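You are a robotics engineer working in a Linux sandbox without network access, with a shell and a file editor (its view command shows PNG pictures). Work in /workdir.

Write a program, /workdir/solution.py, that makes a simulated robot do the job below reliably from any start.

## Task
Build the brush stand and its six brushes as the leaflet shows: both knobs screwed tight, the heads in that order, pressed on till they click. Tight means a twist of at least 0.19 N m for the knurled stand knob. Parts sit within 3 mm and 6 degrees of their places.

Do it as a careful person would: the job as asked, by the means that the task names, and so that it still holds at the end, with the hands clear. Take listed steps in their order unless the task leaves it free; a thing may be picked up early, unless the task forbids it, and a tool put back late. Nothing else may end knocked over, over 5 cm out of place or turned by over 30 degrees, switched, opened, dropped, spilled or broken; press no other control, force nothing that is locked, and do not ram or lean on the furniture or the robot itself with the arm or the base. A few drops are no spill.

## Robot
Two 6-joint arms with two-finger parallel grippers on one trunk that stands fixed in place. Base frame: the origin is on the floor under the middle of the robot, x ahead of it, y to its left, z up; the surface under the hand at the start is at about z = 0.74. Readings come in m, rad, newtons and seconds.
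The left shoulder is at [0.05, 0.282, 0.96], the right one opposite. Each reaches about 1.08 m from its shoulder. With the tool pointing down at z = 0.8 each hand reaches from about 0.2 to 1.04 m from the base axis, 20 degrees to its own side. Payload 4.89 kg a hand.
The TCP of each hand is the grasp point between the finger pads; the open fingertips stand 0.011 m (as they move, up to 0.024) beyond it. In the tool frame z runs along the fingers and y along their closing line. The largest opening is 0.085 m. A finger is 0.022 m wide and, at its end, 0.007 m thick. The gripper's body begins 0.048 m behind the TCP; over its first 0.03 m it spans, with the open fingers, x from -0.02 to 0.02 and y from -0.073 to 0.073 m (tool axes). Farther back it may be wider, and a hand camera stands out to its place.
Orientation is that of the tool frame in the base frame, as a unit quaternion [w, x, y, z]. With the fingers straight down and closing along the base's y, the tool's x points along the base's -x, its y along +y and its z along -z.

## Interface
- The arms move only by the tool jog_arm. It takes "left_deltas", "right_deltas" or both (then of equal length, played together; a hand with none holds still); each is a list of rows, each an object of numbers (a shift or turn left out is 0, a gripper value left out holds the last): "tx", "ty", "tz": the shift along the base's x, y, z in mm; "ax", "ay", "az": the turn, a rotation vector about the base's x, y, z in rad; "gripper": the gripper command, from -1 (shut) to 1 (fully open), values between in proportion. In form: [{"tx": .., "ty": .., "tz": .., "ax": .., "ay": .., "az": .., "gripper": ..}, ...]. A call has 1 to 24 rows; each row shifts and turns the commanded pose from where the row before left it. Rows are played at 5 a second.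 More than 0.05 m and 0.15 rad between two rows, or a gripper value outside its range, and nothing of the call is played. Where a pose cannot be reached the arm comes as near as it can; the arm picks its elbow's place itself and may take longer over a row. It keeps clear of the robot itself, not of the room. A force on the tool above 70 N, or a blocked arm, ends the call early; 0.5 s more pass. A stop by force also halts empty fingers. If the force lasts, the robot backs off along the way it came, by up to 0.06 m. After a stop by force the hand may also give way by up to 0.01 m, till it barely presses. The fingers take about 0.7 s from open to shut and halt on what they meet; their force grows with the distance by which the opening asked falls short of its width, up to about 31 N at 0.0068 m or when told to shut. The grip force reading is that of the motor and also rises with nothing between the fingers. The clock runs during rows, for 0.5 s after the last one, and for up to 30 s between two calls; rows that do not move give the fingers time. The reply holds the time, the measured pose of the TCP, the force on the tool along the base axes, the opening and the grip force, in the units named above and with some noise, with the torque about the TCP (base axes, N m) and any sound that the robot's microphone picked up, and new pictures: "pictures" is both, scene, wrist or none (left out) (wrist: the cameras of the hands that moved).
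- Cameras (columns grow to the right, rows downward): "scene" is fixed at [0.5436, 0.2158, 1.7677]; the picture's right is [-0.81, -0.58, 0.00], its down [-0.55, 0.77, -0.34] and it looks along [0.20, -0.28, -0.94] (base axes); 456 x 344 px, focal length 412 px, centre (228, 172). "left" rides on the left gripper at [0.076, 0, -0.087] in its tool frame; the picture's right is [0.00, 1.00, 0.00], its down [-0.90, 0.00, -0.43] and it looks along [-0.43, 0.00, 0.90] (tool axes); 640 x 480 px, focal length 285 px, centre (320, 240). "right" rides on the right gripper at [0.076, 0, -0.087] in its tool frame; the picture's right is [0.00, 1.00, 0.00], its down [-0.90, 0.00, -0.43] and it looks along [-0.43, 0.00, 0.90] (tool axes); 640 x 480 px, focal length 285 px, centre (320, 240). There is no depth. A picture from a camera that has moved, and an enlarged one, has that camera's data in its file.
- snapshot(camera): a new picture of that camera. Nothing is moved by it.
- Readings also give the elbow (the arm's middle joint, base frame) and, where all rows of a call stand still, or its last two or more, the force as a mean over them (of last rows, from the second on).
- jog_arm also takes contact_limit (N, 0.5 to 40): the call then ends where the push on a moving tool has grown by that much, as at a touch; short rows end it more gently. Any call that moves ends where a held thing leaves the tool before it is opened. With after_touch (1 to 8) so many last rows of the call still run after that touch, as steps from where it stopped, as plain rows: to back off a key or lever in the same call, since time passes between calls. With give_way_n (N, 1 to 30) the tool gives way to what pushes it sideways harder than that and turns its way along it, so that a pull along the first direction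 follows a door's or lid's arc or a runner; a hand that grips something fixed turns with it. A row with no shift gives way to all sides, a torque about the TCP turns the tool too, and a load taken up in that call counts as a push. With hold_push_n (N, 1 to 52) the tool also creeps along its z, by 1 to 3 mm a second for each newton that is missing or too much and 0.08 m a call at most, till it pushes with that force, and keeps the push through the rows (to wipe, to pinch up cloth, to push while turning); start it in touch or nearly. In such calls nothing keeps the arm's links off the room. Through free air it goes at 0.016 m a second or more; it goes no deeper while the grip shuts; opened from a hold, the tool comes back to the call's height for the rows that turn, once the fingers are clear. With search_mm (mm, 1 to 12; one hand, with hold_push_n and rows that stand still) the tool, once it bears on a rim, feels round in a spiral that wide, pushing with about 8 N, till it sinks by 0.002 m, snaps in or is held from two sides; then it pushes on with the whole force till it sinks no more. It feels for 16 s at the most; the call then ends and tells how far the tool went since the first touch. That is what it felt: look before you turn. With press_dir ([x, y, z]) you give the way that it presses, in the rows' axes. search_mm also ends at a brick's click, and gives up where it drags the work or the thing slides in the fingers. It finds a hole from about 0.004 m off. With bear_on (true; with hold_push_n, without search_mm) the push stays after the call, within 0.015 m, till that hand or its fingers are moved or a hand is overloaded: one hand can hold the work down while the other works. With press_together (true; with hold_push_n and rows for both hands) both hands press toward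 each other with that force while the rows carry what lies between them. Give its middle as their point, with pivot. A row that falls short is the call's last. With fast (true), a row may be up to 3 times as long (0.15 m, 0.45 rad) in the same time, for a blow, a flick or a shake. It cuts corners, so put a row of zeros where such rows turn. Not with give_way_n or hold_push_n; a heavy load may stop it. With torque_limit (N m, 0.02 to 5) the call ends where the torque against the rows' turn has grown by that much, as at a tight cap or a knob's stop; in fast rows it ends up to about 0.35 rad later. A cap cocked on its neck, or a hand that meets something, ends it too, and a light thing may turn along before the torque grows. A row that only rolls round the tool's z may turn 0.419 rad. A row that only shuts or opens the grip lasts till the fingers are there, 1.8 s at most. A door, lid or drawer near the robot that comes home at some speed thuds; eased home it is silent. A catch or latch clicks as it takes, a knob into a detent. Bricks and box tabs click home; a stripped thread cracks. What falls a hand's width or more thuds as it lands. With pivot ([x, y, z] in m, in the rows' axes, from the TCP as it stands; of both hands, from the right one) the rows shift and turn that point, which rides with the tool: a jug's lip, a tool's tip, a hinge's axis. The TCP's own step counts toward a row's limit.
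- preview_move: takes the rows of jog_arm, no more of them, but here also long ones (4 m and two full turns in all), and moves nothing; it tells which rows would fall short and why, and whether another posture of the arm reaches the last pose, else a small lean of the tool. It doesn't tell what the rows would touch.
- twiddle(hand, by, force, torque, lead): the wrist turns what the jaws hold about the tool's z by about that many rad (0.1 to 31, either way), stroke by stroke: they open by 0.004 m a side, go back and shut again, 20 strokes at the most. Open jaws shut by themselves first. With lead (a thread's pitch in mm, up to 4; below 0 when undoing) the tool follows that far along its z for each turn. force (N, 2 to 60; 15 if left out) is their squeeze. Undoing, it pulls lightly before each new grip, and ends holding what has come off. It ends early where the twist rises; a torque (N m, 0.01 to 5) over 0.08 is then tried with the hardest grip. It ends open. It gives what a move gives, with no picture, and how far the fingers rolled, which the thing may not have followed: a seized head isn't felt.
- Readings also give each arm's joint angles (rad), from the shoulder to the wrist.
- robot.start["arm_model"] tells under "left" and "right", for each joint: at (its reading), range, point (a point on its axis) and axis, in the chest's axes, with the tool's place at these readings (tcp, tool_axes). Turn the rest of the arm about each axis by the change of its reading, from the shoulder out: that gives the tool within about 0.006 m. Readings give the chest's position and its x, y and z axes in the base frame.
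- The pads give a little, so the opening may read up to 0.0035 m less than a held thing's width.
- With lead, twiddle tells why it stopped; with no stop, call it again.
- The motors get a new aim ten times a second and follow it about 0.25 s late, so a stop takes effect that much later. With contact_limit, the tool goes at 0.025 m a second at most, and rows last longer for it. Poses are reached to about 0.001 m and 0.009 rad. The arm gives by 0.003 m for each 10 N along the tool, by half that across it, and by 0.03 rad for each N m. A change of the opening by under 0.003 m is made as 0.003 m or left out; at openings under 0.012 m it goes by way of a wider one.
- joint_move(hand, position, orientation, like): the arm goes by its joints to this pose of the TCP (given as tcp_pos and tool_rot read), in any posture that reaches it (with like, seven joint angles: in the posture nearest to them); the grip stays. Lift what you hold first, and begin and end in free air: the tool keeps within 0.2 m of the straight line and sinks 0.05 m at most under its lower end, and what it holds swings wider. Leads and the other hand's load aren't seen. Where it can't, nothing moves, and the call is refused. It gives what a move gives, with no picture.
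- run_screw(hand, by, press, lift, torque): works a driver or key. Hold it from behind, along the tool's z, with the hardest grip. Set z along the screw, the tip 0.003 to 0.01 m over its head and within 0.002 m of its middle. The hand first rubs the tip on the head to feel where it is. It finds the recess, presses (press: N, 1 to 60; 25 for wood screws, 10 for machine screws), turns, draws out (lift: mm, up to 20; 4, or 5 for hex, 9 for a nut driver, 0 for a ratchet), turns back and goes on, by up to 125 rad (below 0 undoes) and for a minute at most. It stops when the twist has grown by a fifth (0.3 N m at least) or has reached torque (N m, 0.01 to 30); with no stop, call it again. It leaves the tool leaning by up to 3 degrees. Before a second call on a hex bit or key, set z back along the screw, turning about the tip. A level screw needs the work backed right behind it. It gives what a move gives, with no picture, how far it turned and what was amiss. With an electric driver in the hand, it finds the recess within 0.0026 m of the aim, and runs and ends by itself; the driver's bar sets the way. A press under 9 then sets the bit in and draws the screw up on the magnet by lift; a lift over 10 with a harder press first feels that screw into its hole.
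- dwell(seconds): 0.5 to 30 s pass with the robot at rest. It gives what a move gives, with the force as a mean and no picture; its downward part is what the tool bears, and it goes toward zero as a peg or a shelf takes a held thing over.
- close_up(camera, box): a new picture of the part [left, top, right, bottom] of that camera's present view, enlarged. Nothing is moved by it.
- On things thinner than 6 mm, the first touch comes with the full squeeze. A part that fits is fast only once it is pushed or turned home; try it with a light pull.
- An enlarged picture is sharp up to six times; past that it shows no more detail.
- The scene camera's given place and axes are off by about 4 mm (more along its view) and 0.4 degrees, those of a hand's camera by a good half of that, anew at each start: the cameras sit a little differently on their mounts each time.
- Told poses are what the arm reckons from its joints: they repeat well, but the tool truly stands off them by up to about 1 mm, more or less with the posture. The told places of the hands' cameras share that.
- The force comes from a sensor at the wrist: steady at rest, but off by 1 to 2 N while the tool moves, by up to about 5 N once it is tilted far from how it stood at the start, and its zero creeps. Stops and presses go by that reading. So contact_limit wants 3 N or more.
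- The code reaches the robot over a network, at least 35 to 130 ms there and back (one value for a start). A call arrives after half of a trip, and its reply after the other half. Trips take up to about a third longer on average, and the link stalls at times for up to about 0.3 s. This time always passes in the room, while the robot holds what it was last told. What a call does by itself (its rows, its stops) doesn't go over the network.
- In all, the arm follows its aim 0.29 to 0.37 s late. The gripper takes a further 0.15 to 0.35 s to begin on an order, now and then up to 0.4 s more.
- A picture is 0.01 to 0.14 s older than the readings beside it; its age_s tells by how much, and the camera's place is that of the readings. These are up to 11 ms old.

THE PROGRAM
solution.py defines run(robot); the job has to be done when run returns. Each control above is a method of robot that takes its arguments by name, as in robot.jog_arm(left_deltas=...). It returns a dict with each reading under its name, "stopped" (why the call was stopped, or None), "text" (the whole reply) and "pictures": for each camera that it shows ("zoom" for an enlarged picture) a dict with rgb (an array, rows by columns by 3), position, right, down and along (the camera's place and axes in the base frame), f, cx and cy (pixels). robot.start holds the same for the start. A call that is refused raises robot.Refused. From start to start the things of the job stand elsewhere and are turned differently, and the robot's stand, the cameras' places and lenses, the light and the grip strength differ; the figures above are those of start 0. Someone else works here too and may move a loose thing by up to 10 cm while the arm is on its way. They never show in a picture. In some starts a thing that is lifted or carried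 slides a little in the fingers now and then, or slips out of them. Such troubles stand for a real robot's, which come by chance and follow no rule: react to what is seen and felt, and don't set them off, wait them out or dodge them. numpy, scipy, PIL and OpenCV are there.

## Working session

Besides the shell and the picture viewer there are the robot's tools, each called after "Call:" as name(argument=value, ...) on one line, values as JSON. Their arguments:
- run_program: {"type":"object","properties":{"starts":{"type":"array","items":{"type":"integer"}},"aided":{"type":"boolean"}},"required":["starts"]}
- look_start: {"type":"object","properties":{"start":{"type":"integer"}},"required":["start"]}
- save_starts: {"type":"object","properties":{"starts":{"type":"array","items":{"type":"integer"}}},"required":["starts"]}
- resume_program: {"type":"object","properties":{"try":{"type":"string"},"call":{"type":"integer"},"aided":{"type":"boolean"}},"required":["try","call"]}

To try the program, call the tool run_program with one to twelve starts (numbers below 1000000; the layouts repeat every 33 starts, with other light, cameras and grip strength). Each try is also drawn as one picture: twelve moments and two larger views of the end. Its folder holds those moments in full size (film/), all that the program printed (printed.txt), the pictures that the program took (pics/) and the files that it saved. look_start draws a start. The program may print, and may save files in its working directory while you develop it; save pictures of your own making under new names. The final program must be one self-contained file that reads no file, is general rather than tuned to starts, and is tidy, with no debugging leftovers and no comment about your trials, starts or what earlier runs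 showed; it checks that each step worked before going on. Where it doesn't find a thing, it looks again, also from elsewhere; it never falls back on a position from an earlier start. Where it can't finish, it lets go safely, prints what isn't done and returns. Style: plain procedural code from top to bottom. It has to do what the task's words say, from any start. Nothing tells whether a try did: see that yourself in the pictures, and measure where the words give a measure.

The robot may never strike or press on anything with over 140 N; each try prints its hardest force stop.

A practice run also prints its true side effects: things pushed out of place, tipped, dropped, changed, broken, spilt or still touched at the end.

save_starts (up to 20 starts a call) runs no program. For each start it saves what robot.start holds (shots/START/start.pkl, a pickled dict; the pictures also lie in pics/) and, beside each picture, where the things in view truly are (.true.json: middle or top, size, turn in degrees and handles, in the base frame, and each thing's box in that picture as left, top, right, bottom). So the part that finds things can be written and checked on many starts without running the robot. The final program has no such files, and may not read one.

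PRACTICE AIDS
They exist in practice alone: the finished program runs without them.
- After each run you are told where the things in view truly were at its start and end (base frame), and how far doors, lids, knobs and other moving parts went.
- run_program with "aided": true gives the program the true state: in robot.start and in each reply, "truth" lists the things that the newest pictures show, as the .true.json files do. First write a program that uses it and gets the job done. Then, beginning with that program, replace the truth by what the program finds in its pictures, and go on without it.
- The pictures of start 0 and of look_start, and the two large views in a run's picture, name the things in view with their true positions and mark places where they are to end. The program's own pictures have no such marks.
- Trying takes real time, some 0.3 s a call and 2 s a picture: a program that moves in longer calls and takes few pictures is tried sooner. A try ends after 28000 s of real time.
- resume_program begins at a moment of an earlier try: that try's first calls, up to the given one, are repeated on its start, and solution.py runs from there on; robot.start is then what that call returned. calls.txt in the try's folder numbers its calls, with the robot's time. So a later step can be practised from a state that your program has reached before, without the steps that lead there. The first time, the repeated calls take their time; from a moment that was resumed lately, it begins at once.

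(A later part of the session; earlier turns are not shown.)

```bash
cd /workdir; cat src/5_plan.py src/7_build.py
```

```text
# ---------------------------------------------------------------- Planning grips

@functools.cache
def spins(kind):
    """The turns about its axis after which a part is the same."""
    return [pose_of(axes=turn(Z, angle)) for angle in range(0, 360, {"post": 90, "rail": 180}.get(kind, 10))]


def clear(hand, pose, width, boxes, margin=1.5):
    return headroom(body_points(hand, pose, width), boxes, margin)[0] > 1.1


def reachable(hand, pose, lift):
    return min(reach(hand, pose), reach(hand, shifted(pose, lift * Z)))


def awkwardness(hand, pose):
    """A cost for a tool pose: it grows with the turn and tilt of the closing line, as the reach runs out, and for a
    hand that cannot see."""
    blind = 3 * (EYES[hand] != hand)
    return np.arccos(np.clip(pose[1, 1], -1, 1)) / 4 + 4 * abs(pose[2, 1]) + 10 / (max(reach(hand, pose), 0) + 10) + blind


@functools.cache
def crossings(kind, for_fitting):
    """Tool poses in a part's frame that have the fingers either side of it and the TCP level with its axis, each
    with a cost and the width between the fingers. Any that holds it will do for shifting a part."""
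    (tilts, heights), held, size = GRIPS[kind], SHAPES[kind]["width"], SHAPES[kind]["corners"][:, 2].max()
    middles, radii = beads(kind)
    stations = [(height, held) for height in heights]
    if not for_fitting and kind == "knob":
        tilts, stations = (45, 135, 0, 30, 55, 125, 150, 15, 165, 90, 180), [(9, held)]
    elif not for_fitting and kind in HEADS:
        tilts = (80, 65, 95, 50, 110, 125)
        stations = [(height, 2 * radii[abs(middles[:, 2] - height) < 11].max())
                    for height in (5, 0, -4, 12, middles[radii[7:].argmax() + 7, 2])]
    elif not for_fitting and kind != "rail":
        tilts, stations = (80, 65, 95, 50, 110, 125), [(size / 2, held), (size / 4, held)]
    ways = [(0.3 * first + 0.4 * second, pose_of(height * Z, pointing(90 * (kind == "rail"), tilt)), width)
            for first, tilt in enumerate(tilts) for second, (height, width) in enumerate(stations)]
    if not for_fitting and kind == "knob":
        # Held toward the near end, it can be tipped by a quarter turn without the pads meeting the ground.
        ways = [(cost, shifted(pose, -5 * np.sign(round(pose[2, 2], 2)) * Z), width) for cost, pose, width in ways]
        ways += [(cost + 1, shifted(pose, aside * X), width) for cost, pose, width in ways for aside in (4, -4) if abs(pose[2, 2]) > 0.9]
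    if not for_fitting and size < 72 and kind != "rail":
        # Beside a wall it may only be had by its two ends, off centre or askew.
        offsets = [(0, 0), (5, 0), (-5, 0)] + list(itertools.product((0, 3, -3), (11, -11))) * (kind in HEADS)
        ways += [(3 + abs(aside) / 5 + abs(skew) / 6, pose_of((0, aside, size / 2), np.column_stack([Y, Z, X]) @ turn(Z, skew)), size)
                 for aside, skew in offsets]
    flips = [pose_of(axes=turn(Z, angle)) for angle in ((0,) if for_fitting else (0, 180))]
    return [(cost, spin @ pose @ flip, width) for cost, pose, width in ways for spin in spins(kind) for flip in flips]


def grips(hand, part, boxes, for_fitting, margin=1.5):
    """Yields ways to take a part without touching the boxes, best first."""
    kind, options = part["kind"], []
    for cost, crossing, held in crossings(kind, for_fitting):
        pose = part["pose"] @ crossing
        if pose[2, 2] < -0.4 and abs(pose[2, 1]) < 0.6 and reach(hand, pose) > -15:
            options.append((cost + awkwardness(hand, pose), pose, held))
    depths = (8, 6.5, 5.5, 4.5, 3.5)
    if for_fitting and kind != "rail" and part["pose"][2, 2] > 0.9:
        depths = (13, 10, 8) if kind == "knob" else (16, 12)
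    elif kind in ("post", "handle"):
        depths += (2, 0.5, -1, -2.5, -4)
    elif kind in HEADS:
        depths += (2.5, 1.5)
    for cost, crossing, held in sorted(options, key=lambda option: option[0]):
        # A slanting pad reaches past the part's axis with its corner.
        slant = crossing[:3, :3].T @ part["pose"][:3, 2]
        poses = [shifted(crossing, (depth - fingertip(held)) * crossing[:3, 2]) for depth in depths
                 if depth > 3 or depth * abs(slant[0]) + 11 * abs(slant[2]) > 4.5]
        poses = [pose for pose in poses if reachable(hand, pose, 45) > 3]
        if not poses or not clear(hand, poses[-1], held, boxes, margin):
            continue
        lengthwise = abs(crossing[:3, 1] @ part["pose"][:3, 2]) > 0.9
        around = boxes if lengthwise else np.vstack([boxes, obstacles([part])])
        for pose, width in itertools.product(poses, held + np.array([14, 9, 3 + 2 * margin, 22])):
            if width < 85 and clear(hand, pose, width, around, margin) and clear(hand, pose, held, boxes, margin):
                yield {"hand": hand, "cost": cost, "grip": inverse(pose) @ part["pose"], "held": held, "width": width}
                break


def placing(kind, way, target, boxes):
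    """The best of the target's like poses in which a part so held can be set, and its cost; None if none."""
    hand, options = way["hand"], []
    for spin in spins(kind):
        pose = target @ spin @ inverse(way["grip"])
        if pose[2, 2] < -0.2 and reachable(hand, pose, 75 if kind == "handle" else 35) > 3:
            options.append((awkwardness(hand, pose), target @ spin, pose))
    for cost, like, pose in sorted(options, key=lambda option: option[0])[:9]:
        if all(clear(hand, pose, way["held"] + more, boxes, 1) for more in (4, 10)):
            return like, cost
    return None


def plan_fitting(part, target, hands):
    """The best way to take a part straight to its target; None if there is none."""
    boxes, ways = obstacles(others(part)), []
    for hand in hands:
        for way in itertools.islice(grips(hand, part, boxes, True), 12):
            placed = placing(part["kind"], way, target, boxes)
            if placed:
                ways.append(way | {"cost": way["cost"] + placed[1]})
                break
    return min(ways, key=lambda way: way["cost"], default=None)


def free_places(part, upright):
    """Yields poses, nearest first, in which a part could rest on the mat's open front, within both hands' reach."""
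    kind, boxes = part["kind"], obstacles(PARTS)
    boxes, (middles, radii) = boxes[boxes[:, 5] > MAT], beads(kind)
    if upright:
        height, choices = SHAPES[kind]["middle"], [np.eye(3)]
    else:
        height = attitudes(kind)[0][0]
        choices = [leaning(heading, 85 if kind in HEADS else 90) for heading in (0, 45, -45, 90, -90, 180)]
    spots = [np.array([x, y - STAND["left"][1, 3], MAT + height]) for x in (-165, -150, -80) for y in range(-210, 211, 15)]
    for room, spot in itertools.product((18, 9), sorted(spots, key=lambda spot: abs(spot[1] - part["pose"][1, 3]) / 3 + spot[0])):
        for pose in (resting(kind, spot, axes) for axes in choices):
            places = moved(pose, middles)
            if np.min(distances(places, boxes) - radii[:, None]) > room and np.all(distances(places, np.array([MAT_BOX]))[:, 0] <= 0) \
                    and places[:, 0].min() > -185:
                yield pose


def rests(part):
    """The lots of free places to try for a part, best first: a knob is stood up if it can be."""
    ways = {"knob": (True, False), "rail": (True,)}.get(part["kind"], (False,))
    return [list(itertools.islice(free_places(part, upright), 12)) for upright in ways]


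def setting_down(part, way, places, above=1):
    """The first of the places on which a part so held can be set, from so many mm above; None if none."""
    boxes = obstacles(others(part))
    for place in places:
        placed = placing(part["kind"], way, shifted(place, above * Z), boxes)
        if placed:
            return placed[0]
    return None


def plan_shifting(part, hands):
    """The best way to move a part to a free place; None if there is none."""
    boxes, lots = obstacles(others(part)), rests(part)
    for margin, above in ((1.5, 1), (0.5, 1), (0.5, 9)):
        ways = [way for hand in hands for way in itertools.islice(grips(hand, part, boxes, False, margin), 30)]
        for places, way in itertools.product(lots, sorted(ways, key=lambda way: way["cost"])):
            place = setting_down(part, way, places, above)
            if place is not None:
                return way | {"place": place}
    return None


def can_be_taken(part, parts):
    return any(next(grips(hand, part, obstacles(parts), False), None) for hand in SIDE)


def pushers(part, direction, distance):
    """Yields the hands and tool poses from which shut fingers can push a part that far."""
    middles, radii = beads(part["kind"])
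    places, boxes = moved(part["pose"], middles), obstacles(others(part))
    spot = np.average(places, axis=0, weights=radii ** 2)
    start = spot - (np.max((spot - places) @ direction + radii) + 17) * direction
    start[2] = max(ground(start), ground(spot)) + 3
    heading = np.degrees(np.arctan2(direction[1], direction[0]))
    for outward, roll, hand in itertools.product((0, 12, 25), (0, 180, 90, -90), SIDE):
        axes = turn(Y, -outward) @ pointing(heading + roll, 0)
        pose = pose_of(start - fingertip(0) * axes[:, 2] + 0.2 * outward * Z, axes)
        path = [shifted(pose, step * direction) for step in np.linspace(0, distance + 6, 9)]
        if all(reachable(hand, step, 45) > 3 and clear(hand, step, 0, boxes) for step in path):
            yield hand, pose


def plan_pushing(part):
    """A way to push a part from where it cannot be taken to where it can, as (hand, tool pose, shift); None if none."""
    middles, radii = beads(part["kind"])
    places, walls = moved(part["pose"], middles), obstacles(others(part))
    walls = walls[walls[:, 5] > ground(centre(part)) + 2]
    gaps = np.min(distances(places, walls) - radii[:, None], axis=0)
    directions = [turn(Z, heading) @ X for heading in range(0, 360, 15)]
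    directions.sort(key=lambda direction: -abs(direction @ part["pose"][:3, 2]))
    for distance, direction in itertools.product((25, 45, 70, 100), directions):
        path = [places + step * direction for step in np.linspace(5, distance, 8)]
        if all(np.all(np.min(distances(step, walls) - radii[:, None], axis=0) > np.minimum(gaps, 2) - 1.5) for step in path) \
                and ground(centre(part) + (distance + 15) * direction) == ground(centre(part)) \
                and np.all(distances(path[-1], np.array([WORK_AREA])) <= 0) and path[-1][:, 0].min() > -215:
            pusher = next(pushers(part, direction, distance), None)
            if pusher and can_be_taken(part | {"pose": shifted(part["pose"], (distance - 6) * direction)}, others(part)):
                return *pusher, distance * direction
    return None


# ---------------------------------------------------------------- Building

def nip(way, torque):
    """Gives the knob a short stroke with the full grip; tells whether the twist rose to that torque."""
    hand, start = way["hand"], tool(way["hand"])
    set_jaws(hand, 0)
    rose = play(hand, [row(hand, rotation=-0.1 * Z)] * 6, torque_limit=torque)["stopped"]
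    set_jaws(hand, way["held"] + 10)
    follow(hand, [start])
    return bool(rose)


def screw_tight(way):
    """Runs the held knob down its thread and tightens it; tells whether the twist rose as it should."""
    hand, slid = way["hand"], way["grip"][2, 3] - fingertip(way["held"]) - 5
    if slid > 3:
        set_jaws(hand, way["held"] + 10)
        slide(hand, -slid * Z)
    for _ in range(6):
        reason = call("twiddle", hand=hand, by=31, torque=TIGHT, lead=THREAD_PITCH)["stopped"] or ""
        if "nothing" in reason:
            return False
        if nip(way, TIGHT) or "rose to the torque" in reason:
            nip(way, 1.25 * TIGHT)
            return True
    return False


def bear_down(hand, depth):
    """Presses in short steps until a click is heard, the push is firm or the tool has sunk that deep."""
    lowest = tool(hand)[2, 3] - depth
    for _ in range(16):
        if not ROBOT["clicked"] and downward_push(hand) < 32 and tool(hand)[2, 3] > lowest:
            slide(hand, -2 * Z)


def click_on(way):
    """Presses the held head down until it clicks, taking a new grip if the fingers slide on it."""
    hand, start = way["hand"], tool(way["hand"])
    for attempt in range(2):
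        if attempt and not ROBOT["clicked"]:
            set_jaws(hand, way["held"] + 10)
            follow(hand, [start])
            set_jaws(hand, 0)
        bear_down(hand, held_pose(way)[2, 3] - HEAD_SEAT + 3)
    return ROBOT["clicked"]


def press_home(hand, part):
    """Presses a head that sits on its spigot, but would not click, from above with the shut fingers."""
    top = moved(part["pose"], SHAPES[part["kind"]]["size"] * Z)
    make_room(hand)
    travel(hand, pose_of(top + (fingertip(0) + 12) * Z, pointing(0, 0)), 0)
    if feel(hand, -22 * Z, 4, 2):
        bear_down(hand, 8)
    follow(hand, [shifted(tool(hand), 30 * Z)])


def square_up(hand, part):
    """Squares a head that has clicked on askew: the fingers grip its ferrule and press lightly."""
    axes, held = pointing(0, 61), SHAPES[part["kind"]]["width"]
    pose = pose_of(part["pose"][:3, 3] + 2 * Z + (8 - fingertip(held)) * axes[:, 2], axes)
    make_room(hand)
    travel(hand, shifted(pose, -40 * axes[:, 2]), held + 12)
    follow(hand, [pose])
    set_jaws(hand, 0)
    slide(hand, -6 * Z)
    ease(hand)
    set_jaws(hand, held + 10)
    follow(hand, [shifted(pose, -40 * axes[:, 2])])


def in_place(part, target, high=2, aside=2.8, lean=4.5):
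    off = part["pose"][:3, 3] - target[:3, 3]
    return np.hypot(*off[:2]) < aside and -2 < off[2] < high and part["pose"][2, 2] > np.cos(np.radians(lean))


def sighted(hand, kind, target):
    """The target, moved to where the hand's camera finds the studs or the spigot that take the part."""
    under = "handle" if kind in HEADS else "post"
    holders = [part for part in PARTS if part["built"] and part["kind"] == under
               and (kind == "rail" or abs(part["pose"][1, 3] - target[1, 3]) < 10)]
    if kind == "knob":
        holders = [{"kind": "stud", "pose": target, "built": True, "score": 1}]
    if kind in ("post", "handle") or not all([inspect(hand, holder) for holder in holders]):
        return target
    tops = np.array([moved(holder["pose"], SHAPES[holder["kind"]]["size"] * Z) for holder in holders])
    swing = np.degrees(np.arctan2(tops[-1, 0] - tops[0, 0], tops[0, 1] - tops[-1, 1])) if kind == "rail" else 0
    return pose_of((*tops.mean(axis=0)[:2], target[2, 3]), turn(Z, swing))


def put_on(part, way, target):
    """Brings a part to its place, makes it fast and lets go of it. A knob that already sits there is only made fast."""
    kind = part["kind"]
    if kind == "knob" and in_place(part, target, 9):
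        grasp(part, way)
    else:
        seat = sighted(way["hand"], kind, target)
        take(part, way)
        lower_in(way, as_held(way, seat), *FITS[kind])
    try:
        part["built"] = screw_tight(way) if kind == "knob" else click_on(way) if kind in HEADS else True
    finally:
        let_go(way, target[2, 3])


def fit(kind, target):
    """One attempt at fitting a part of that kind; tells whether it is in its place."""
    spot, hand = target[:3, 3], nearer_hand(target[:3, 3])
    there = [part for part in PARTS if part["built"] and part["kind"] == kind and np.linalg.norm(part["pose"][:3, 3] - spot) < 20]
    if not there and not loose(kind):
        search(kind, spot)
    part = min(there or loose(kind), key=lambda part: np.linalg.norm((place_of(part) - spot) * (3, 1, 0) + 300 * X)
               - 999 * in_place(part, target, 12))
    if kind in HEADS and plain(part) and in_place(part, target, 9, 5, 20):
        (square_up if ROBOT["clicked"] else press_home)(hand, part)
        part["built"] = ROBOT["clicked"]
    elif not there:
        ROBOT["clicked"] = False
        way = prepare(part, lambda hands: plan_fitting(part, target, hands))
        if not way and not get_at(part):
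            part["measured"] = None
            raise Setback(f"the {kind} cannot be got at")
        if not way:
            return False
        hand = way["hand"]
        put_on(part, way, target)
    if not ((inspect(hand, part) or inspect(other(hand), part)) and part["built"] and in_place(part, target)):
        part.update(built=False, measured=None)
        raise Setback(f"the {kind} does not sit as it should")
    return True


def steps():
    """The leaflet's steps as (kind, place). The handles go in from the end that is farthest from their rack."""
    jobs = [("post", y, HOLE_FLOOR) for y in POST_HOLES] + [("rail", 0, RAIL_SEAT)] + [("knob", y, RAIL_TOP) for y in POST_HOLES[::-1]]
    jobs += [("handle", y, HOLE_FLOOR) for y in HANDLE_HOLES[::-1]] + [(kind, y, HEAD_SEAT) for kind, y in zip(HEADS, HANDLE_HOLES)]
    return [(kind, pose_of((0, y, z))) for kind, y, z in jobs]


def shut_in(part):
    """Whether the growing stand would rise in front of a part, or put it out of the hands' reach in another way."""
    x, y, _ = centre(part)
    stand = [{"kind": kind, "pose": pose} for kind, pose in steps() if part["kind"] in HEADS or kind in ("post", "rail")]
    return x > 0 and abs(y) < 190 or not can_be_taken(part, stand)


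def clear_ahead():
    """Moves one of the parts that the stand would shut in; tells whether no more can be done."""
    for part in filter(shut_in, loose("knob", *HEADS)):
        measure(nearer_hand(place_of(part)), part)
        if shut_in(part) and get_at(part):
            return False
    return True


def get_to_know():
    """Finds the stand and the loose parts. A hand whose camera is dazzled is guided by the other's."""
    for hand in SIDE:
        if np.median(photograph(hand)["raw"]) > 250:
            EYES[hand] = other(hand)
    first = find_base()
    for hand in (first, other(first)):
        STAND[hand] = STAND[first]
        if EYES[hand] == hand and not (calibrate(hand) or calibrate(hand)):
            raise Setback(f"the {hand} camera cannot make out the base")
        survey(hand, HEADS + ["knob"], lambda: False)
    return True


def stand_clear():
    for hand in SIDE:
        park(hand)
    return True


def run(robot):
    ROBOT.update(controls=robot, reply=robot.start)
    left_to_do = steps()
    ready = persist(2, get_to_know)
    while ready and left_to_do:
        kind, target = left_to_do[0]
        if kind in ("post", "handle") and not any(part["built"] and part["kind"] == kind for part in PARTS):
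            persist(8, clear_ahead)
        ready = persist(10, fit, kind, target)
        if ready:
            left_to_do.pop(0)
    persist(5, stand_clear)
    if left_to_do:
        print("Stopped. Not done: " + ", ".join(kind for kind, _ in left_to_do))
```

```bash
cd /workdir; cat src/6_handle.py
```

```text
# ---------------------------------------------------------------- Taking and setting down

def measure(hand, part):
    """Has the hand measure a loose part; one that is no longer there is looked for."""
    if part.get("measured") != hand and not inspect(hand, part):
        forget(part)
        search(part["kind"], place_of(part))
        raise Setback(f"the {part['kind']} was not where it had been")


def prepare(part, plan):
    """The way to take a part that plan(hands) finds, once the hand that takes it has measured it; None if none."""
    way = plan(SIDE)
    first = way["hand"] if way else nearer_hand(place_of(part))
    for hand in (first, other(first)):
        if hand == first or plan([hand]):
            measure(hand, part)
            way = plan([hand])
            if way:
                return way
    return None


def held_pose(way):
    return tool(way["hand"]) @ way["grip"]


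def check_hold(way):
    if not -6 < opening(way["hand"]) - way["held"] < 4:
        raise Setback(f"the {way['hand']} hand does not hold the {way['part']['kind']}")


def doubt(part, trouble):
    """Gives up the attempt over what a picture suggests, unless the same doubt has twice come to nothing."""
    part["doubts"] = part.get("doubts", []) + [trouble]
    if part["doubts"].count(trouble) <= 2:
        raise Setback(f"the {part['kind']} {trouble}")


def last_look(hand, part):
    """Sees, from just above, whether a part still lies as it was measured."""
    pose, score = refine(part["kind"], part["pose"], [picture_of(hand, part)], [1.5, 1.5, 0.05, 0.002, 0.002, 0.03])
    drift = np.linalg.norm(pose[:3, 3] - part["pose"][:3, 3])
    if score < 0.55 * part["score"] or drift > 4:
        doubt(part, "seems to have moved")
    elif drift > 1.2 and part["kind"] in HEADS + ["knob"]:
        part["pose"] = pose


def grasp(part, way):
    """Closes the fingers on a part."""
    hand, kind, part["measured"] = way["hand"], part["kind"], None
    make_room(hand)
    travel(hand, shifted(part["pose"] @ inverse(way["grip"]), 45 * Z), way["width"])
    if EYES[hand] == hand:
        last_look(hand, part)
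    goal = part["pose"] @ inverse(way["grip"])
    follow(hand, [shifted(goal, 45 * Z)])
    if feel(hand, goal[:3, 3] - tool(hand)[:3, 3]):
        if tool(hand)[2, 3] > goal[2, 3] + 2.5:
            raise Setback(f"the fingers met something on their way to the {kind}")
        slide(hand, Z)
    set_jaws(hand, 0)
    # The pads centre and square the part, but leave it as it lay within their own plane.
    landing = inverse(tool(hand)) @ goal
    way.update(part=part, grip=motion([landing[0, 3], 0, landing[2, 3], 0, landing[0, 2], 0]) @ way["grip"])
    check_hold(way)
    forget(part)
    HELD[hand] = way


def between_pads(hand, spot):
    """A frame at a spot with its y along the hand's closing line and its x level: a held part slips in its x and z."""
    closing = tool(hand)[:3, 1]
    ahead = unit(np.cross(closing, Z))
    return pose_of(spot, np.column_stack([ahead, closing, np.cross(ahead, closing)]))


def note_slip(way, pose):
    """Notes that the held part is seen at a pose; the pads still hold it midway between them."""
    grip = inverse(tool(way["hand"])) @ pose
    way["grip"] = shifted(grip, (way["grip"] - grip)[1, 3] * Y)


def look_at_grip(way):
    """Sees whether the part has slid down in the fingers, or the rail swung, and notes how it sits now. Tells whether
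    it seems to sit as before."""
    hand, kind, before = way["hand"], way["part"]["kind"], held_pose(way)
    check_hold(way)
    if EYES[hand] != hand:
        return True
    picture = picture_of(hand, {"kind": kind, "pose": before})
    slip = max(np.arange(-3, 20.0), key=lambda slip: contrast(picture, kind, shifted(before, -slip * Z))[0] - 0.002 * abs(slip))
    pivot = between_pads(hand, moved(tool(hand), fingertip(way["held"]) * Z))
    spread = [0.05, 0.3, 1.5, 0.002, 0.02 if kind == "rail" else 0.001, 0.002]
    pose, score = refine(kind, shifted(before, -slip * Z), [picture], spread, pivot, 3.5)
    rise = (moved(pose, SHAPES[kind]["corners"]) - moved(before, SHAPES[kind]["corners"]))[:, 2]
    changed = rise.min() < -1.8 or rise.max() > 5
    if score < 0.25 and kind not in ("post", "handle"):
        doubt(way["part"], "does not seem to sit well in the fingers")
    if score >= 0.25 and changed:
        note_slip(way, pose)
    return score >= 0.25 and not changed


def look_from_side(way):
    """Lifts an upright part above its neighbours for the other hand's camera, which sees how it has slid and swung."""
    hand, kind, looking = way["hand"], way["part"]["kind"], other(way["hand"])
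    level = max(moved(part["pose"], SHAPES[part["kind"]]["corners"])[:, 2].max() for part in PARTS) - 15
    follow(hand, [drawn_in(hand, shifted(tool(hand), max(level - held_pose(way)[2, 3], 15) * Z))])
    pose, across = held_pose(way), tool(hand)[:3, 1] * SIDE[hand] * np.sign(tool(hand)[1, 1])
    spot = middle(kind, pose)
    look_from(looking, spot, np.degrees(np.arctan2(across[1], across[0])) + 25 * SIDE[looking], 30, 290)
    picture = photograph(looking, spot, SHAPES[kind]["size"] + 70) | {"holding": True}
    picture["screens"].append((inverse(tool(hand)) @ picture["camera"], gripper_boxes(way["held"]) + [[-1.5], [1.5]]))
    park(looking)
    check_hold(way)
    for span in (20, 6):
        pose, score = refine(kind, pose, [picture], [8, 0.1, 8, 0.002, span / 100, 0.002], between_pads(hand, middle(kind, pose)), span)
    if score < 0.4:
        doubt(way["part"], "cannot be made out in the fingers")
    else:
        note_slip(way, pose)


def take(part, way):
    grasp(part, way)
    follow(way["hand"], [shifted(tool(way["hand"]), 45 * Z)])
    look_at_grip(way)


def carry(way, pose):
    """Brings the held part to a pose in free air."""
    kind = way["part"]["kind"]
    middles, radii = beads(kind)
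    load = np.vstack([middles + side * radii[:, None] for side in (X, -X, Y, -Y)])
    make_room(way["hand"])
    travel(way["hand"], pose @ inverse(way["grip"]), load=moved(way["grip"], load))
    check_hold(way)


def aim(way, pose):
    """Brings the held part to a pose as exactly as the arm can. A swing of the wrist lets it land anew."""
    hand = way["hand"]
    follow(hand, [pose @ inverse(way["grip"])])
    for _ in range(6):
        if way["part"]["kind"] != "rail" or abs(held_pose(way)[:3, 1] @ pose[:3, 0]) < 0.002:
            break
        goal = pose @ inverse(way["grip"])
        follow(hand, [pose_of(goal[:3, 3], turn(Z, 2.5) @ goal[:3, :3]), goal])
    miss = (pose[:3, 3] - held_pose(way)[:3, 3]) * (1, 1, 0)
    if np.linalg.norm(miss) > 0.5:
        slide(hand, miss)


def hops(pitch):
    """Level offsets in widening rings, with the middle again before each ring."""
    rings = [(0, 2), (1, 6), (0, 1), (1.9, 10)]
    return [radius * pitch * turn(Z, 360 * k / count) @ X for radius, count in rings for k in range(count)]


def as_held(way, target):
    """The target's like pose that suits the way in which the part is held."""
    placed = placing(way["part"]["kind"], way, target, obstacles(PARTS))
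    if not placed:
        raise Setback(f"the {way['part']['kind']} cannot be brought to its place as it is held")
    return placed[0]


def lower_in(way, pose, entry, caught):
    """Lowers the held part toward a pose, into or onto what takes it. That begins at the entry's height, and the part
    is in once it is lower than caught. Where it meets a rim, it is lifted a little, looked at and tried beside."""
    hand, kind, level, rim = way["hand"], way["part"]["kind"], entry + 8, entry
    seen_from_side = kind not in ("rail", "knob") and EYES[other(hand)] != hand
    carry(way, shifted(pose, (entry + 20 - pose[2, 3]) * Z))
    for hop in hops(1.1 if kind == "rail" else 1.5):
        through_rail = kind == "handle" and level < entry - 25
        if not through_rail and (not look_at_grip(way) or not hop.any()) and seen_from_side:
            look_from_side(way)
            pose, level = as_held(way, pose), entry + 8
            aim(way, shifted(pose, (entry + 16 - pose[2, 3]) * Z))
        trial = shifted(pose, hop + (level - pose[2, 3]) * Z)
        if through_rail:
            # Its foot is swung about the rail's hole.
            trial = trial @ motion([0, 0, 0, *np.cross(hop, Z) @ pose[:3, :3] / (RAIL_TOP - 4 - level)])
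        aim(way, trial)
        feel(hand, (pose[2, 3] - 3 - level) * Z, 5, 3 if kind == "handle" else 2)
        press(hand, 6 if kind in ("rail", "knob") else 10)
        check_hold(way)
        reached = held_pose(way)[2, 3]
        if reached < caught + rim - entry or kind in HEADS and ROBOT["clicked"]:
            return
        if kind == "knob":
            # It sinks so little that a slide in the fingers would hide that, so the rim is taken as it is felt.
            rim = max(rim, reached)
        level = reached + 6
        slide(hand, 9 * Z)
    raise Setback(f"the {kind} did not go in")


def ease(hand):
    """Takes back a downward push, by about as much as the arm has given way to it."""
    if downward_push(hand) > 2:
        slide(hand, min(0.4 * downward_push(hand), 9) * Z)


def let_go(way, height=None):
    """Opens the fingers, draws them back and notes where the part is left: at that height, if it is known."""
    hand, part, pose = way["hand"], way["part"], held_pose(way)
    if height is not None:
        pose[2, 3] = height
    part.update(pose=levelled(part["kind"], pose), measured=None)
    del HELD[hand]
    PARTS.append(part)
    if part["kind"] != "knob":
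        ease(hand)
    set_jaws(hand, way["held"] + 10)
    back = -tool(hand)[:3, 2] if pose[2, 2] > 0.9 else Z
    follow(hand, [shifted(tool(hand), 40 * back)])


def set_down(way, pose):
    """Puts the held part down at a pose: on the ground, or in a rack."""
    rim = headroom(pose[None, :3, 3], obstacles([]), 0)[0]
    if rim < -5:
        lower_in(way, pose, pose[2, 3] - rim, pose[2, 3] + 5)
    else:
        carry(way, shifted(pose, 20 * Z))
        feel(way["hand"], -22 * Z, 4, 2)
    let_go(way)


def put_aside(way):
    """Puts down a part that could not be fitted: a loose one on a free place if there is one, else where it was.
    If that fails twice, it is lowered onto whatever is under it."""
    part, way["failures"] = way["part"], way.get("failures", 0) + 1
    if way["failures"] > 2:
        feel(way["hand"], (TABLE - tool(way["hand"])[2, 3]) * Z, 4)
        let_go(way)
    else:
        places = [setting_down(part, way, places) for places in rests(part) if part["kind"] in HEADS + ["knob"]]
        set_down(way, next((place for place in places if place is not None), part["pose"]))


def push(part, hand, pose, shift):
    """Pushes a part along the ground with the shut fingers."""
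    make_room(hand)
    travel(hand, shifted(pose, 45 * Z), 0)
    part["measured"] = None
    if not feel(hand, pose[:3, 3] - tool(hand)[:3, 3]):
        feel(hand, shift + 6 * unit(shift), 7)
        part["pose"] = shifted(part["pose"], (tool(hand)[:3, 3] - pose[:3, 3] - 6 * unit(shift)) * (1, 1, 0))
        slide(hand, -4 * unit(shift))
    follow(hand, [shifted(tool(hand), 45 * Z)])


def shift(part):
    """Moves a part to a free place if a hand can take it, and tells whether it did."""
    way = prepare(part, lambda hands: plan_shifting(part, hands))
    if way:
        take(part, way)
        set_down(way, way["place"])
    return bool(way)


def get_at(part):
    """Does one thing toward having a part where a hand can take it as it should: shifts it, or a neighbour that is
    in the way, or else pushes one of them. Tells whether there was anything to do."""
    near = sorted((known for known in loose("knob", *HEADS) if known is not part and apart(known, part) < 80),
                  key=lambda known: apart(known, part))
    if shift(part):
        return True
    if can_be_taken(part, [known for known in others(part) if not any(known is one for one in near)]):
        if any(shift(neighbour) for neighbour in near):
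            return True
    for candidate in [part] + near:
        plan = not can_be_taken(candidate, others(candidate)) and plan_pushing(candidate)
        if plan:
            push(candidate, *plan)
            return True
    return any(shift(neighbour) for neighbour in near)


def recover():
    """Brings both hands back to free air, empty. A part that has left the fingers is noted where it was last held."""
    for hand in SIDE:
        way = HELD.get(hand)
        if way and opening(hand) > 6:
            feel(hand, max(FITS[way["part"]["kind"]][0] + 10 - held_pose(way)[2, 3], 10) * Z, 15)
        if way and opening(hand) > 6:
            put_aside(way)
        elif way:
            del HELD[hand]
            PARTS.append(way["part"] | {"pose": held_pose(way), "measured": None})
        elif tool(hand)[2, 3] < 130:
            set_jaws(hand, opening(hand) + 6)
            feel(hand, 45 * Z, 10)
    ROBOT["upset"] = False


def persist(attempts, step, *arguments):
    """Repeats a step until it tells that it is done; tells whether it did."""
    for _ in range(attempts):
        try:
            if ROBOT["upset"]:
                recover()
            if step(*arguments):
                return True
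        except (Setback, ValueError, cv2.error) as setback:
            ROBOT["upset"] = True
            print(f"Setback: {setback}")
    return False
```

```bash
cd /workdir; cat src/4_find.py; cat tools/ev.py
```

```text
# ---------------------------------------------------------------- Finding the stand and the parts

def develop(picture):
    """Balances a picture's colours and places its camera by what is known of that hand now."""
    hand = picture["hand"]
    rgb = picture["raw"] / WHITE[hand]
    picture.update(rgb=rgb, hsv=cv2.cvtColor(cv2.GaussianBlur(rgb, (0, 0), 0.8), cv2.COLOR_RGB2HSV), maps={},
                   camera=inverse(STAND[hand]) @ picture["told"] @ MOUNT[hand],
                   screens=[(pose_of(CAMERA_PLACE, CAMERA_AXES) @ MOUNT[hand], gripper_boxes(picture["opening"])[:9])])
    return picture


def photograph(hand, spot=None, span=None):
    """A picture by the hand's camera: all of its view, or enlarged to a span of mm round a spot."""
    if spot is None:
        shot = call("snapshot", camera=hand)["pictures"][hand]
    else:
        point = moved(inverse(tool(hand) @ pose_of(CAMERA_PLACE, CAMERA_AXES) @ MOUNT[hand]), spot)
        size = np.array([640, 480]) * np.clip(span * 285 / max(point[2], 50) / 480, 1 / 6, 1)
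        corner = np.clip(project({"f": 285, "centre": (320, 240)}, point) - size / 2, 0, (640, 480) - size)
        shot = call("close_up", camera=hand, box=[*map(float, corner), *map(float, corner + size)])["pictures"]["zoom"]
    axes = Rotation.from_matrix(np.column_stack([shot["right"], shot["down"], shot["along"]])).as_matrix()
    return develop({"hand": hand, "raw": np.asarray(shot["rgb"], np.float32), "f": shot["f"], "opening": opening(hand),
                    "holding": hand in HELD, "centre": np.array([shot["cx"], shot["cy"]]), "told": pose_of(1000 * np.array(shot["position"]), axes)})


def viewing(spot, heading, tilt, distance):
    """The tool pose from which the camera sees the spot at that distance, clear of the fingers."""
    axes = pointing(heading, tilt)
    sight = axes @ CAMERA_AXES @ unit(np.array([0, -0.1, 1]))
    return pose_of(np.subtract(spot, distance * sight + axes @ CAMERA_PLACE), axes)


def look_from(hand, spot, heading, tilt, distance):
    pose = drawn_in(hand, viewing(spot, heading, tilt, distance))
    room = headroom(body_points(hand, pose, 85), obstacles(PARTS), 15)[0]
    travel(hand, drawn_in(hand, shifted(pose, max(20 - room, 0) * Z)), 85)


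def base_in(picture):
    """Where the row of dark holes in the marble lies in a picture, and how well it shows."""
    xs, ys = np.arange(600, 1000.0), np.arange(-450, 450.0)
    cells = np.stack([*np.meshgrid(xs, ys, indexing="ij"), np.full((len(xs), len(ys)), 740 - TABLE)], axis=-1)
    points = moved(inverse(picture["told"]), cells)
    grey = sample(picture["rgb"].mean(axis=2), project(picture, points)) * in_view(picture, points.reshape(-1, 3)).reshape(cells.shape[:2])
    spot = cv2.blur(grey, (5, 5))
    around = np.sort([np.roll(spot, step, axis) for step in (-14, 14) for axis in (0, 1)], axis=0)[0]
    dark = np.clip((around - spot) / np.percentile(grey, 90), 0, 0.3)
    best = 0, None
    for yaw in range(-12, 13):
        holes = np.rint([turn(Z, yaw) @ (y * Y) for y in HANDLE_HOLES + POST_HOLES]).astype(int)
        score = np.mean([np.roll(dark, -hole[:2], (0, 1)) for hole in holes], axis=0) / 0.3
        if score.max() > best[0]:
            best = score.max(), pose_of(cells[np.unravel_index(score.argmax(), score.shape)], turn(Z, yaw))
    return best


def find_base():
    for (x, y), hand in itertools.product(((700, 80), (760, 200), (660, -20)), sorted(set(EYES.values()))):
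        make_room(hand)
        follow(hand, course(hand, tool(hand), pose_of((x, SIDE[hand] * y, 1040), pointing(0, 0))))
        score, pose = base_in(photograph(hand))
        if score > 0.6:
            STAND.update(left=pose, right=pose)
            PARTS[:] = [{"kind": kind, "pose": pose_of(place), "score": 1, "built": False} for kind, place in RACKED]
            return hand
    raise Setback("the marble base was not found")


def calibrate(hand):
    """Measures, from the base's holes seen from several sides, where the stand is and how the camera sits."""
    side, pictures = SIDE[hand], []
    make_room(hand)
    for x, y, heading, tilt in CALIBRATION_VIEWS:
        look_from(hand, (x, side * y, 0), side * heading, tilt, 200)
        pictures.append(photograph(hand, (x, side * y, 0), 200))
    marble = np.array([(x, y, 0) for x in (-28, -16, 16, 28) for y in range(-140, 140, 5)])
    shades = []
    for picture in pictures:
        points = moved(inverse(picture["camera"]), marble)
        shades.append(sample(picture["raw"], project(picture, points))[in_view(picture, points)])
    WHITE[hand] = np.percentile(np.vstack(shades), 70, axis=0).astype(np.float32)
    pictures = [develop(picture) for picture in pictures]

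    def stand(x):
        return STAND[hand] @ motion([*x[6:9], 0, 0, x[9]])

    x = fit_edges("base", pictures, lambda x, picture: inverse(picture["told"] @ motion(x)) @ stand(x),
                  [2.5, 2.5, 4, 0.005, 0.005, 0.005, 5, 5, 3, 0.02], 9, np.zeros(10))
    STAND[hand], MOUNT[hand] = stand(x), motion(x)
    return np.median([contrast(develop(picture), "base", np.eye(4))[0] for picture in pictures]) > 0.3


def loose(*kinds):
    return [part for part in PARTS if not part["built"] and (part["kind"] in kinds or not kinds)]


def others(part):
    return [known for known in PARTS if known is not part]


def forget(part):
    PARTS[:] = others(part)


def place_of(part):
    return middle(part["kind"], part["pose"])


def apart(part, another):
    return np.linalg.norm(place_of(part) - place_of(another))


def centre(part):
    return moved(part["pose"], SHAPES[part["kind"]]["corners"][:, 2].max() / 2 * Z)


def picture_of(hand, part):
    return photograph(hand, centre(part), SHAPES[part["kind"]]["size"] + 50)


def plain(part):
    """Whether a part shows well enough to be believed. On the stand there is little to mistake it for."""
    needed = {"knob": 0.7, "handle": 0.65, "rail": 0.35}.get(part["kind"], 0.5)
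    return part["score"] > (min(needed, 0.42) if part["score"] and np.all(abs(centre(part) - (0, 0, 80)) < (6, 165, 70)) else needed)


def accounted_for(picture, place):
    """Whether the line of sight to a place passes through a part that is well known."""
    eye = picture["camera"][:3, 3]
    for part in PARTS:
        middles, radii = beads(part["kind"])
        misses = np.linalg.norm(np.cross(moved(part["pose"], middles) - eye, unit(place - eye)), axis=1)
        if part["score"] > 0.8 and part["kind"] != "rail" and np.any(misses < radii + 2):
            return True
    return False


def scan(hand, kinds):
    """Notes the parts of these kinds, all of one first colour, that the camera sees from where it is."""
    shape, wide = SHAPES[kinds[0]], photograph(hand)
    for place in patches(wide, shape["colours"][0]):
        if not accounted_for(wide, place):
            picture = photograph(hand, place, max(135, 1.6 * shape["size"]))
            place = min(patches(picture, shape["colours"][0]) or [place], key=lambda near: np.linalg.norm(near - place))
            part = max((recognise(picture, kind, place) for kind in kinds), key=lambda part: part["score"])
            if plain(part):
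                same = [known for known in PARTS if apart(part, known) < 14 or known["kind"] == part["kind"]
                        and (apart(part, known) < 22 or part["kind"] in HEADS + ["rail"])]
                if all(part["score"] > known["score"] and not known["built"] for known in same):
                    for known in same:
                        forget(known)
                    PARTS.append(part | {"built": False})


def survey(hand, kinds, enough, swing=0):
    """Looks over the hand's side of the work area, until enough is found."""
    side, looking = SIDE[hand], EYES[hand]
    for x, y, heading, tilt in SURVEY_VIEWS:
        if not enough():
            heading, tilt = (heading, tilt) if looking == hand else (45, 25)
            make_room(looking)
            look_from(looking, (x, side * y, MAT), side * heading + swing, tilt, 350)
            scan(looking, kinds)


def nearer_hand(spot):
    return "left" if moved(STAND["left"], spot)[1] > 0 else "right"


def search(kind, last_seen):
    """Looks for a part round where it was last seen, then all over the work area, twice. After a search in vain, the
    next one looks from other sides."""
    kinds = HEADS + ["knob"] if SHAPES[kind]["colours"][0] == "gold" else [kind]
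    hand, known, swing = nearer_hand(last_seen), len(loose(kind)), -35 * ROBOT["vain searches"]

    def found():
        return len(loose(kind)) > known or ROBOT["vain searches"] > 2

    for heading in (0, 70, -70):
        if not found():
            make_room(EYES[hand])
            look_from(EYES[hand], (*last_seen[:2], MAT), heading + swing, 5, 320)
            scan(EYES[hand], kinds)
    for more, looking in itertools.product((0, 50), (hand, other(hand))):
        survey(looking, kinds, found, swing + more)
    ROBOT["vain searches"] = 0 if loose(kind) else ROBOT["vain searches"] + 1
    if not loose(kind):
        raise Setback(f"no {kind} was found")


def viewpoints(hand, part):
    """The two tool poses, well apart, from which the hand's camera best sees a part."""
    spot, all_boxes, in_the_way = centre(part), obstacles(PARTS), obstacles(others(part))
    marks, views = moved(part["pose"], beads(part["kind"])[0][::2]), []
    stands = [*itertools.product((-10, 10, 30), (190, 250, 320)), (30, 420), (42, 420)]
    for heading, (tilt, distance) in itertools.product(range(-150, 151, 30), stands):
        pose = viewing(spot, heading, tilt, distance)
        if reach(hand, pose) > 5 and headroom(body_points(hand, pose, 85), all_boxes, 12)[0] > 20:
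            eye = moved(pose, CAMERA_PLACE)
            hidden = np.mean([headroom(np.linspace(mark, eye, 30)[1:], in_the_way, 2)[0] < 0 for mark in marks])
            ray = unit(spot - eye)
            along = abs(ray @ part["pose"][:3, 2])
            slant = max(0.6 - along, 0) if part["kind"] in ("knob", "rail") else max(along - 0.7, 0)
            views.append((6 * hidden + 6 * slant + distance / 120 + abs(heading) / 150, ray, pose))
    pairs = [(a[0] + b[0] + 12 * max(a[1] @ b[1] - 0.75, 0), a[2], b[2]) for a, b in itertools.combinations(views, 2)]
    if not pairs:
        raise Setback(f"the {hand} hand cannot get a look at the {part['kind']}")
    return sorted(min(pairs, key=lambda pair: pair[0])[1:], key=lambda pose: np.linalg.norm(pose[:3] - tool(hand)[:3]))


def levelled(kind, pose):
    """A round part's pose with its y level. One that all but stands on the ground is taken to stand straight, and a
    ferrule that seems a little sunk into the ground to lie on it."""
    along = pose[:3, 2]
    if kind in ("post", "rail"):
        return pose
    spot, heading, lean = middle(kind, pose), *np.degrees([np.arctan2(along[1], along[0]), np.arccos(np.clip(along[2], -1, 1))])
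    sunk = ground(spot) - moved(pose, SHAPES[kind]["pieces"][0][1])[:, 2].min()
    if kind == "knob" and abs(along[2]) > 0.99:
        heading, lean = 0, 180 * (along[2] < 0)
        if abs(spot[2] - 9 - ground(spot)) < 2:
            spot[2] = ground(spot) + 9
    elif kind != "handle" and 0 < sunk < 2.5:
        spot[2] += sunk
    return resting(kind, spot, leaning(heading, lean))


def inspect(hand, part):
    """Measures a part for a hand, and its loose neighbours, from two sides; tells whether it is there."""
    kind, looking, pictures = part["kind"], EYES[hand], []
    make_room(looking)
    for pose in viewpoints(looking, part):
        travel(looking, pose, 85)
        pictures.append(picture_of(looking, part))
    for near in loose("knob", *HEADS):
        if near is not part and apart(near, part) < 60:
            pose, score = refine(near["kind"], near["pose"], pictures, LYING_SPREAD, span=14)
            if score > 0.75:
                near["pose"] = levelled(near["kind"], pose)
    if part["built"] or kind == "rail" or kind in ("post", "handle") and part["pose"][2, 2] > 0.9:
        fits = [refine(kind, part["pose"], pictures, [2, 2, 2, 0.02, 0.02, 0.03])]
    else:
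        guesses = [part] + [recognise(picture, kind, place_of(part)) for picture in pictures]
        fits = [refine(kind, guess["pose"], pictures, LYING_SPREAD, span=14) for guess in guesses if "pose" in guess]
    pose, part["score"] = by_steel_end(kind, *max(fits, key=lambda fit: fit[1]), pictures)
    if kind == "knob" and not part["built"] and sum(hole_on_top(picture, pose) for picture in pictures) > 0:
        pose = end_for_end(kind, pose)
    if plain(part):
        part.update(pose=levelled(kind, pose), measured=hand)
    return plain(part)
import sys,glob,pickle,os
exec(open('/workdir/tools/off.py').read())
def events(run):
    f=open(f'/workdir/runs/{run}/events.pk','rb'); out=[]
    while True:
        try: out.append(pickle.load(f))
        except Exception: return out
class Run:
    def __init__(s,run):
        if not os.path.exists(f'/workdir/runs/{run}'): run=os.path.basename(sorted(glob.glob(f'/workdir/runs/{run}*'))[-1])
        s.run=run; s.E=events(run); s.meta={e[1]:e for e in s.E if e[0]=='pic'}; s.ref=[e for e in s.E if e[0]=='refine']; s.use()
        fs=sorted((f for f in glob.glob(f'/workdir/runs/{run}/pics/*.png') if not os.path.basename(f).startswith('000')),key=lambda f:int(os.path.basename(f).split('_')[0])); s.files=dict(zip(sorted(s.meta)[::-1],fs[::-1])); assert len(fs)>=len(s.meta),(len(fs),len(s.meta))
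    def use(s):
        c=[e for e in s.E if e[0]=='cal'][-1]; STAND.update(c[1]); MOUNT.update(c[2]); WHITE.update(c[3])
    def pic(s,n):
        f=[s.files[n]]
        p={'holding':any(e[1]=='look_at_grip' and n in e[6] for e in s.ref)}|s.meta[n][2]; p['raw']=cv2.imread(f[0])[:,:,::-1].astype(np.float32); p['n']=n; p['tool']=s.meta[n][3]; return develop(p)
    def state(s,n):
        e=[e for e in s.E if e[0]=='state' and e[1]<=n][-1]; P,S,M,W,H,c=pickle.loads(e[2]); PARTS[:]=P; return e[1:2]+e[3:]
    def show(s,n,which=-1,before=False):
        p=s.pic(n); R=[e for e in s.ref if n in e[6]]
        items=[(R[which][2],R[which][3 if before else 4])] if R else []
        im=draw(p,items); cv2.putText(im,f"{n} {R[which][1][:7]} {R[which][5]:.2f}" if R else str(n),(5,25),0,0.8,(0,0,255),2); return im
def dway(w):
    if not w: return None
    g = inverse(w["grip"]); return f"{w['hand']} cost{w['cost']:.1f} tcp{g[:3,3]} tilt{np.degrees(np.arccos(np.clip(-g[2,2],-1,1))):.0f} held{w['held']:.1f} w{w['width']:.0f} {w['place'][:3,3] if 'place' in w else ''}"
def why(hand,part,fitting,top=12,depth=3.5):
    boxes=obstacles(others(part)); rows=[]
    for cost,crossing,held in crossings(part['kind'],fitting):
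        pose=part['pose']@crossing; pose=shifted(pose,(depth-fingertip(held))*pose[:3,2])
        if pose[2,2]<-0.4 and abs(pose[2,1])<0.6:
            P=body_points(hand,pose,held+6); H=np.where(distances(P,boxes)<=1.5,P[:,2:]-boxes[:,5],999); i,j=np.unravel_index(H.argmin(),H.shape)
            rows.append((min(reachable(hand,pose,45)/5,H.min()),f"reach{reachable(hand,pose,45):.0f} room{H.min():.1f} z{pose[:3,2]} y{pose[:3,1]} at{crossing[:3,3]} held{held:.0f} pt{moved(inverse(pose),P[i])} box{boxes[j]}"))
    for r in sorted(rows,key=lambda r:-r[0])[:top]: print(r[1])
if __name__=='__main__':
    r=Run(sys.argv[1]); ims=[]
    for a in sys.argv[4:]:
        n,*m=a.split(':'); m=m[0] if m else ''
        ims.append(cv2.cvtColor(r.pic(int(n))['raw'].astype(np.uint8),cv2.COLOR_RGB2BGR) if m=='r' else r.show(int(n),int(m.strip('b') or -1),m.endswith('b')))
    mont(ims,int(sys.argv[2]),float(sys.argv[3]))
```

```bash
cd /workdir; awk '$1>=259 && $1<=282' runs/044_start46/log.txt | cut -c1-190; echo; grep -n "knob" runs/040_start46/log.txt | cut -c1-170 | head -30
```

```text
 259    589  inspect -> right knob True 0.82 [  -0.1 -154.9   52.9] h0 l0.0 
 259    589 fit -> True 
 259    589 fit knob y155 ======
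 259    589  plan_fitting -> ['left', 'right'] None 
 263    598  inspect -> right knob True 1.00 [  44.  -373.8  -25.4] h-91 l85.8 
 263    598  plan_fitting -> ['right'] None 
 263    598  plan_fitting -> ['left'] None 
 263    598  get_at knob
 263    598   plan_shifting -> knob ['left', 'right'] None 
 263    598   plan_shifting -> knob ['right'] None 
 263    598   plan_shifting -> knob ['left'] None 
 263    598   plan_shifting -> knob ['left', 'right'] None 
 267    607   inspect -> right knob True 1.00 [  44.  -373.9  -25.4] h-90 l85.8 
 267    607   plan_shifting -> knob ['right'] None 
 267    607   plan_shifting -> knob ['left'] None 
 267    607   plan_pushing -> knob None 
 267    607   plan_pushing -> knob None 
 267    607   plan_shifting -> knob ['left', 'right'] None 
 267    607   plan_shifting -> knob ['right'] None 
 267    607   plan_shifting -> knob ['left'] None 
 267    607 PRINT Setback: the knob cannot be got at 
 267    607 recover 
 269    617 fit knob y155 ======
 269    617  plan_fitting -> ['left', 'right'] None 
 273    624  inspect -> right knob True 1.00 [  44.  -374.   -25.4] h-91 l85.4 
 273    624  plan_fitting -> ['right'] None 
 273    624  plan_fitting -> ['left'] None 
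 273    624  get_at knob
 273    624   plan_shifting -> knob ['left', 'right'] None 
 273    624   plan_shifting -> knob ['right'] None 
 273    624   plan_shifting -> knob ['left'] None 
 273    624   plan_shifting -> knob ['left', 'right'] None 
 273    624   plan_shifting -> knob ['right'] None 
 273    624   plan_shifting -> knob ['left'] None 
 273    624   plan_pushing -> knob None 
 273    624   plan_pushing -> knob None 
 273    624   plan_shifting -> knob ['left', 'right'] None 
 273    624   plan_shifting -> knob ['right'] None 
 273    624   plan_shifting -> knob ['left'] None 
 273    624 PRINT Setback: the knob cannot be got at 
 273    624 recover 
 275    636 fit knob y155 ======
 275    636  plan_fitting -> ['left', 'right'] None 
 275    636  plan_fitting -> ['right'] None 
 275    636  plan_fitting -> ['left'] None 
 275    636  get_at knob
 275    636   plan_shifting -> knob ['left', 'right'] None 
 275    636   plan_shifting -> knob ['right'] None 
 275    636   plan_shifting -> knob ['left'] None 
 275    636   plan_shifting -> knob ['left', 'right'] None 
 279    646   inspect -> right knob True 0.99 [  44.2 -374.1  -25.4] h-91 l85.1 
 279    646   plan_shifting -> knob ['right'] None 
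 279    646   plan_shifting -> knob ['left'] None 
 279    646   plan_pushing -> knob None 
 279    646   plan_pushing -> knob None 
 279    646   plan_shifting -> knob ['left', 'right'] None 
 279    646   plan_shifting -> knob ['right'] None 
 279    646   plan_shifting -> knob ['left'] None 
 279    646 PRINT Setback: the knob cannot be got at 
 279    646 recover 
 281    656 fit knob y155 ======
 281    656  plan_fitting -> ['left', 'right'] None 
 281    656  plan_fitting -> ['right'] None 
 281    656  plan_fitting -> ['left'] None 
 281    656  get_at knob
 281    656   plan_shifting -> knob ['left', 'right'] None 
 281    656   plan_shifting -> knob ['right'] None 
 281    656   plan_shifting -> knob ['left'] None 
 281    656   plan_shifting -> knob ['left', 'right'] None 

4:  99    110   part knob 1.00 [  12.1 -290.1  -19.8] h107 l0.5
10:  99    110   part knob 0.84 [  31.8 -378.3   -7.2] h90 l93.6
44: 198    303 fit knob y-155 ======
45: 203    313  inspect -> right knob True 0.99 [  12.8 -288.8  -20. ] h0 l0.0 
61: 246    555  inspect -> right knob True 0.71 [   0.2 -154.6   52.7] h0 l0.0 
63: 246    555 fit knob y155 ======
65: 250    563  inspect -> right knob True 0.99 [  44.1 -373.9  -25.6] h-91 l85.0 
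68: 250    563  get_at knob
69: 250    563   plan_shifting -> knob ['left', 'right'] right cost0.5 tcp[-12.4  -0.   26.4] tilt45 held25.5 w40 
70: 250    563   plan_shifting -> knob ['right'] right cost0.5 tcp[-12.4  -0.   26.4] tilt45 held25.5 w40 
73: 261    586   set_down -> knob [-165.2 -210.6  -20. ] h0 l0.0 for [-165.  -210.4  -19. ] h0 l0.0 
75: 261    586 fit knob y155 ======
76: 267    600  inspect -> left knob True 0.99 [-164.3 -209.5  -20. ] h0 l0.0 
94: 315    906  inspect -> left knob True 0.67 [  0.5 155.2  53.1] h0 l0.0 
```

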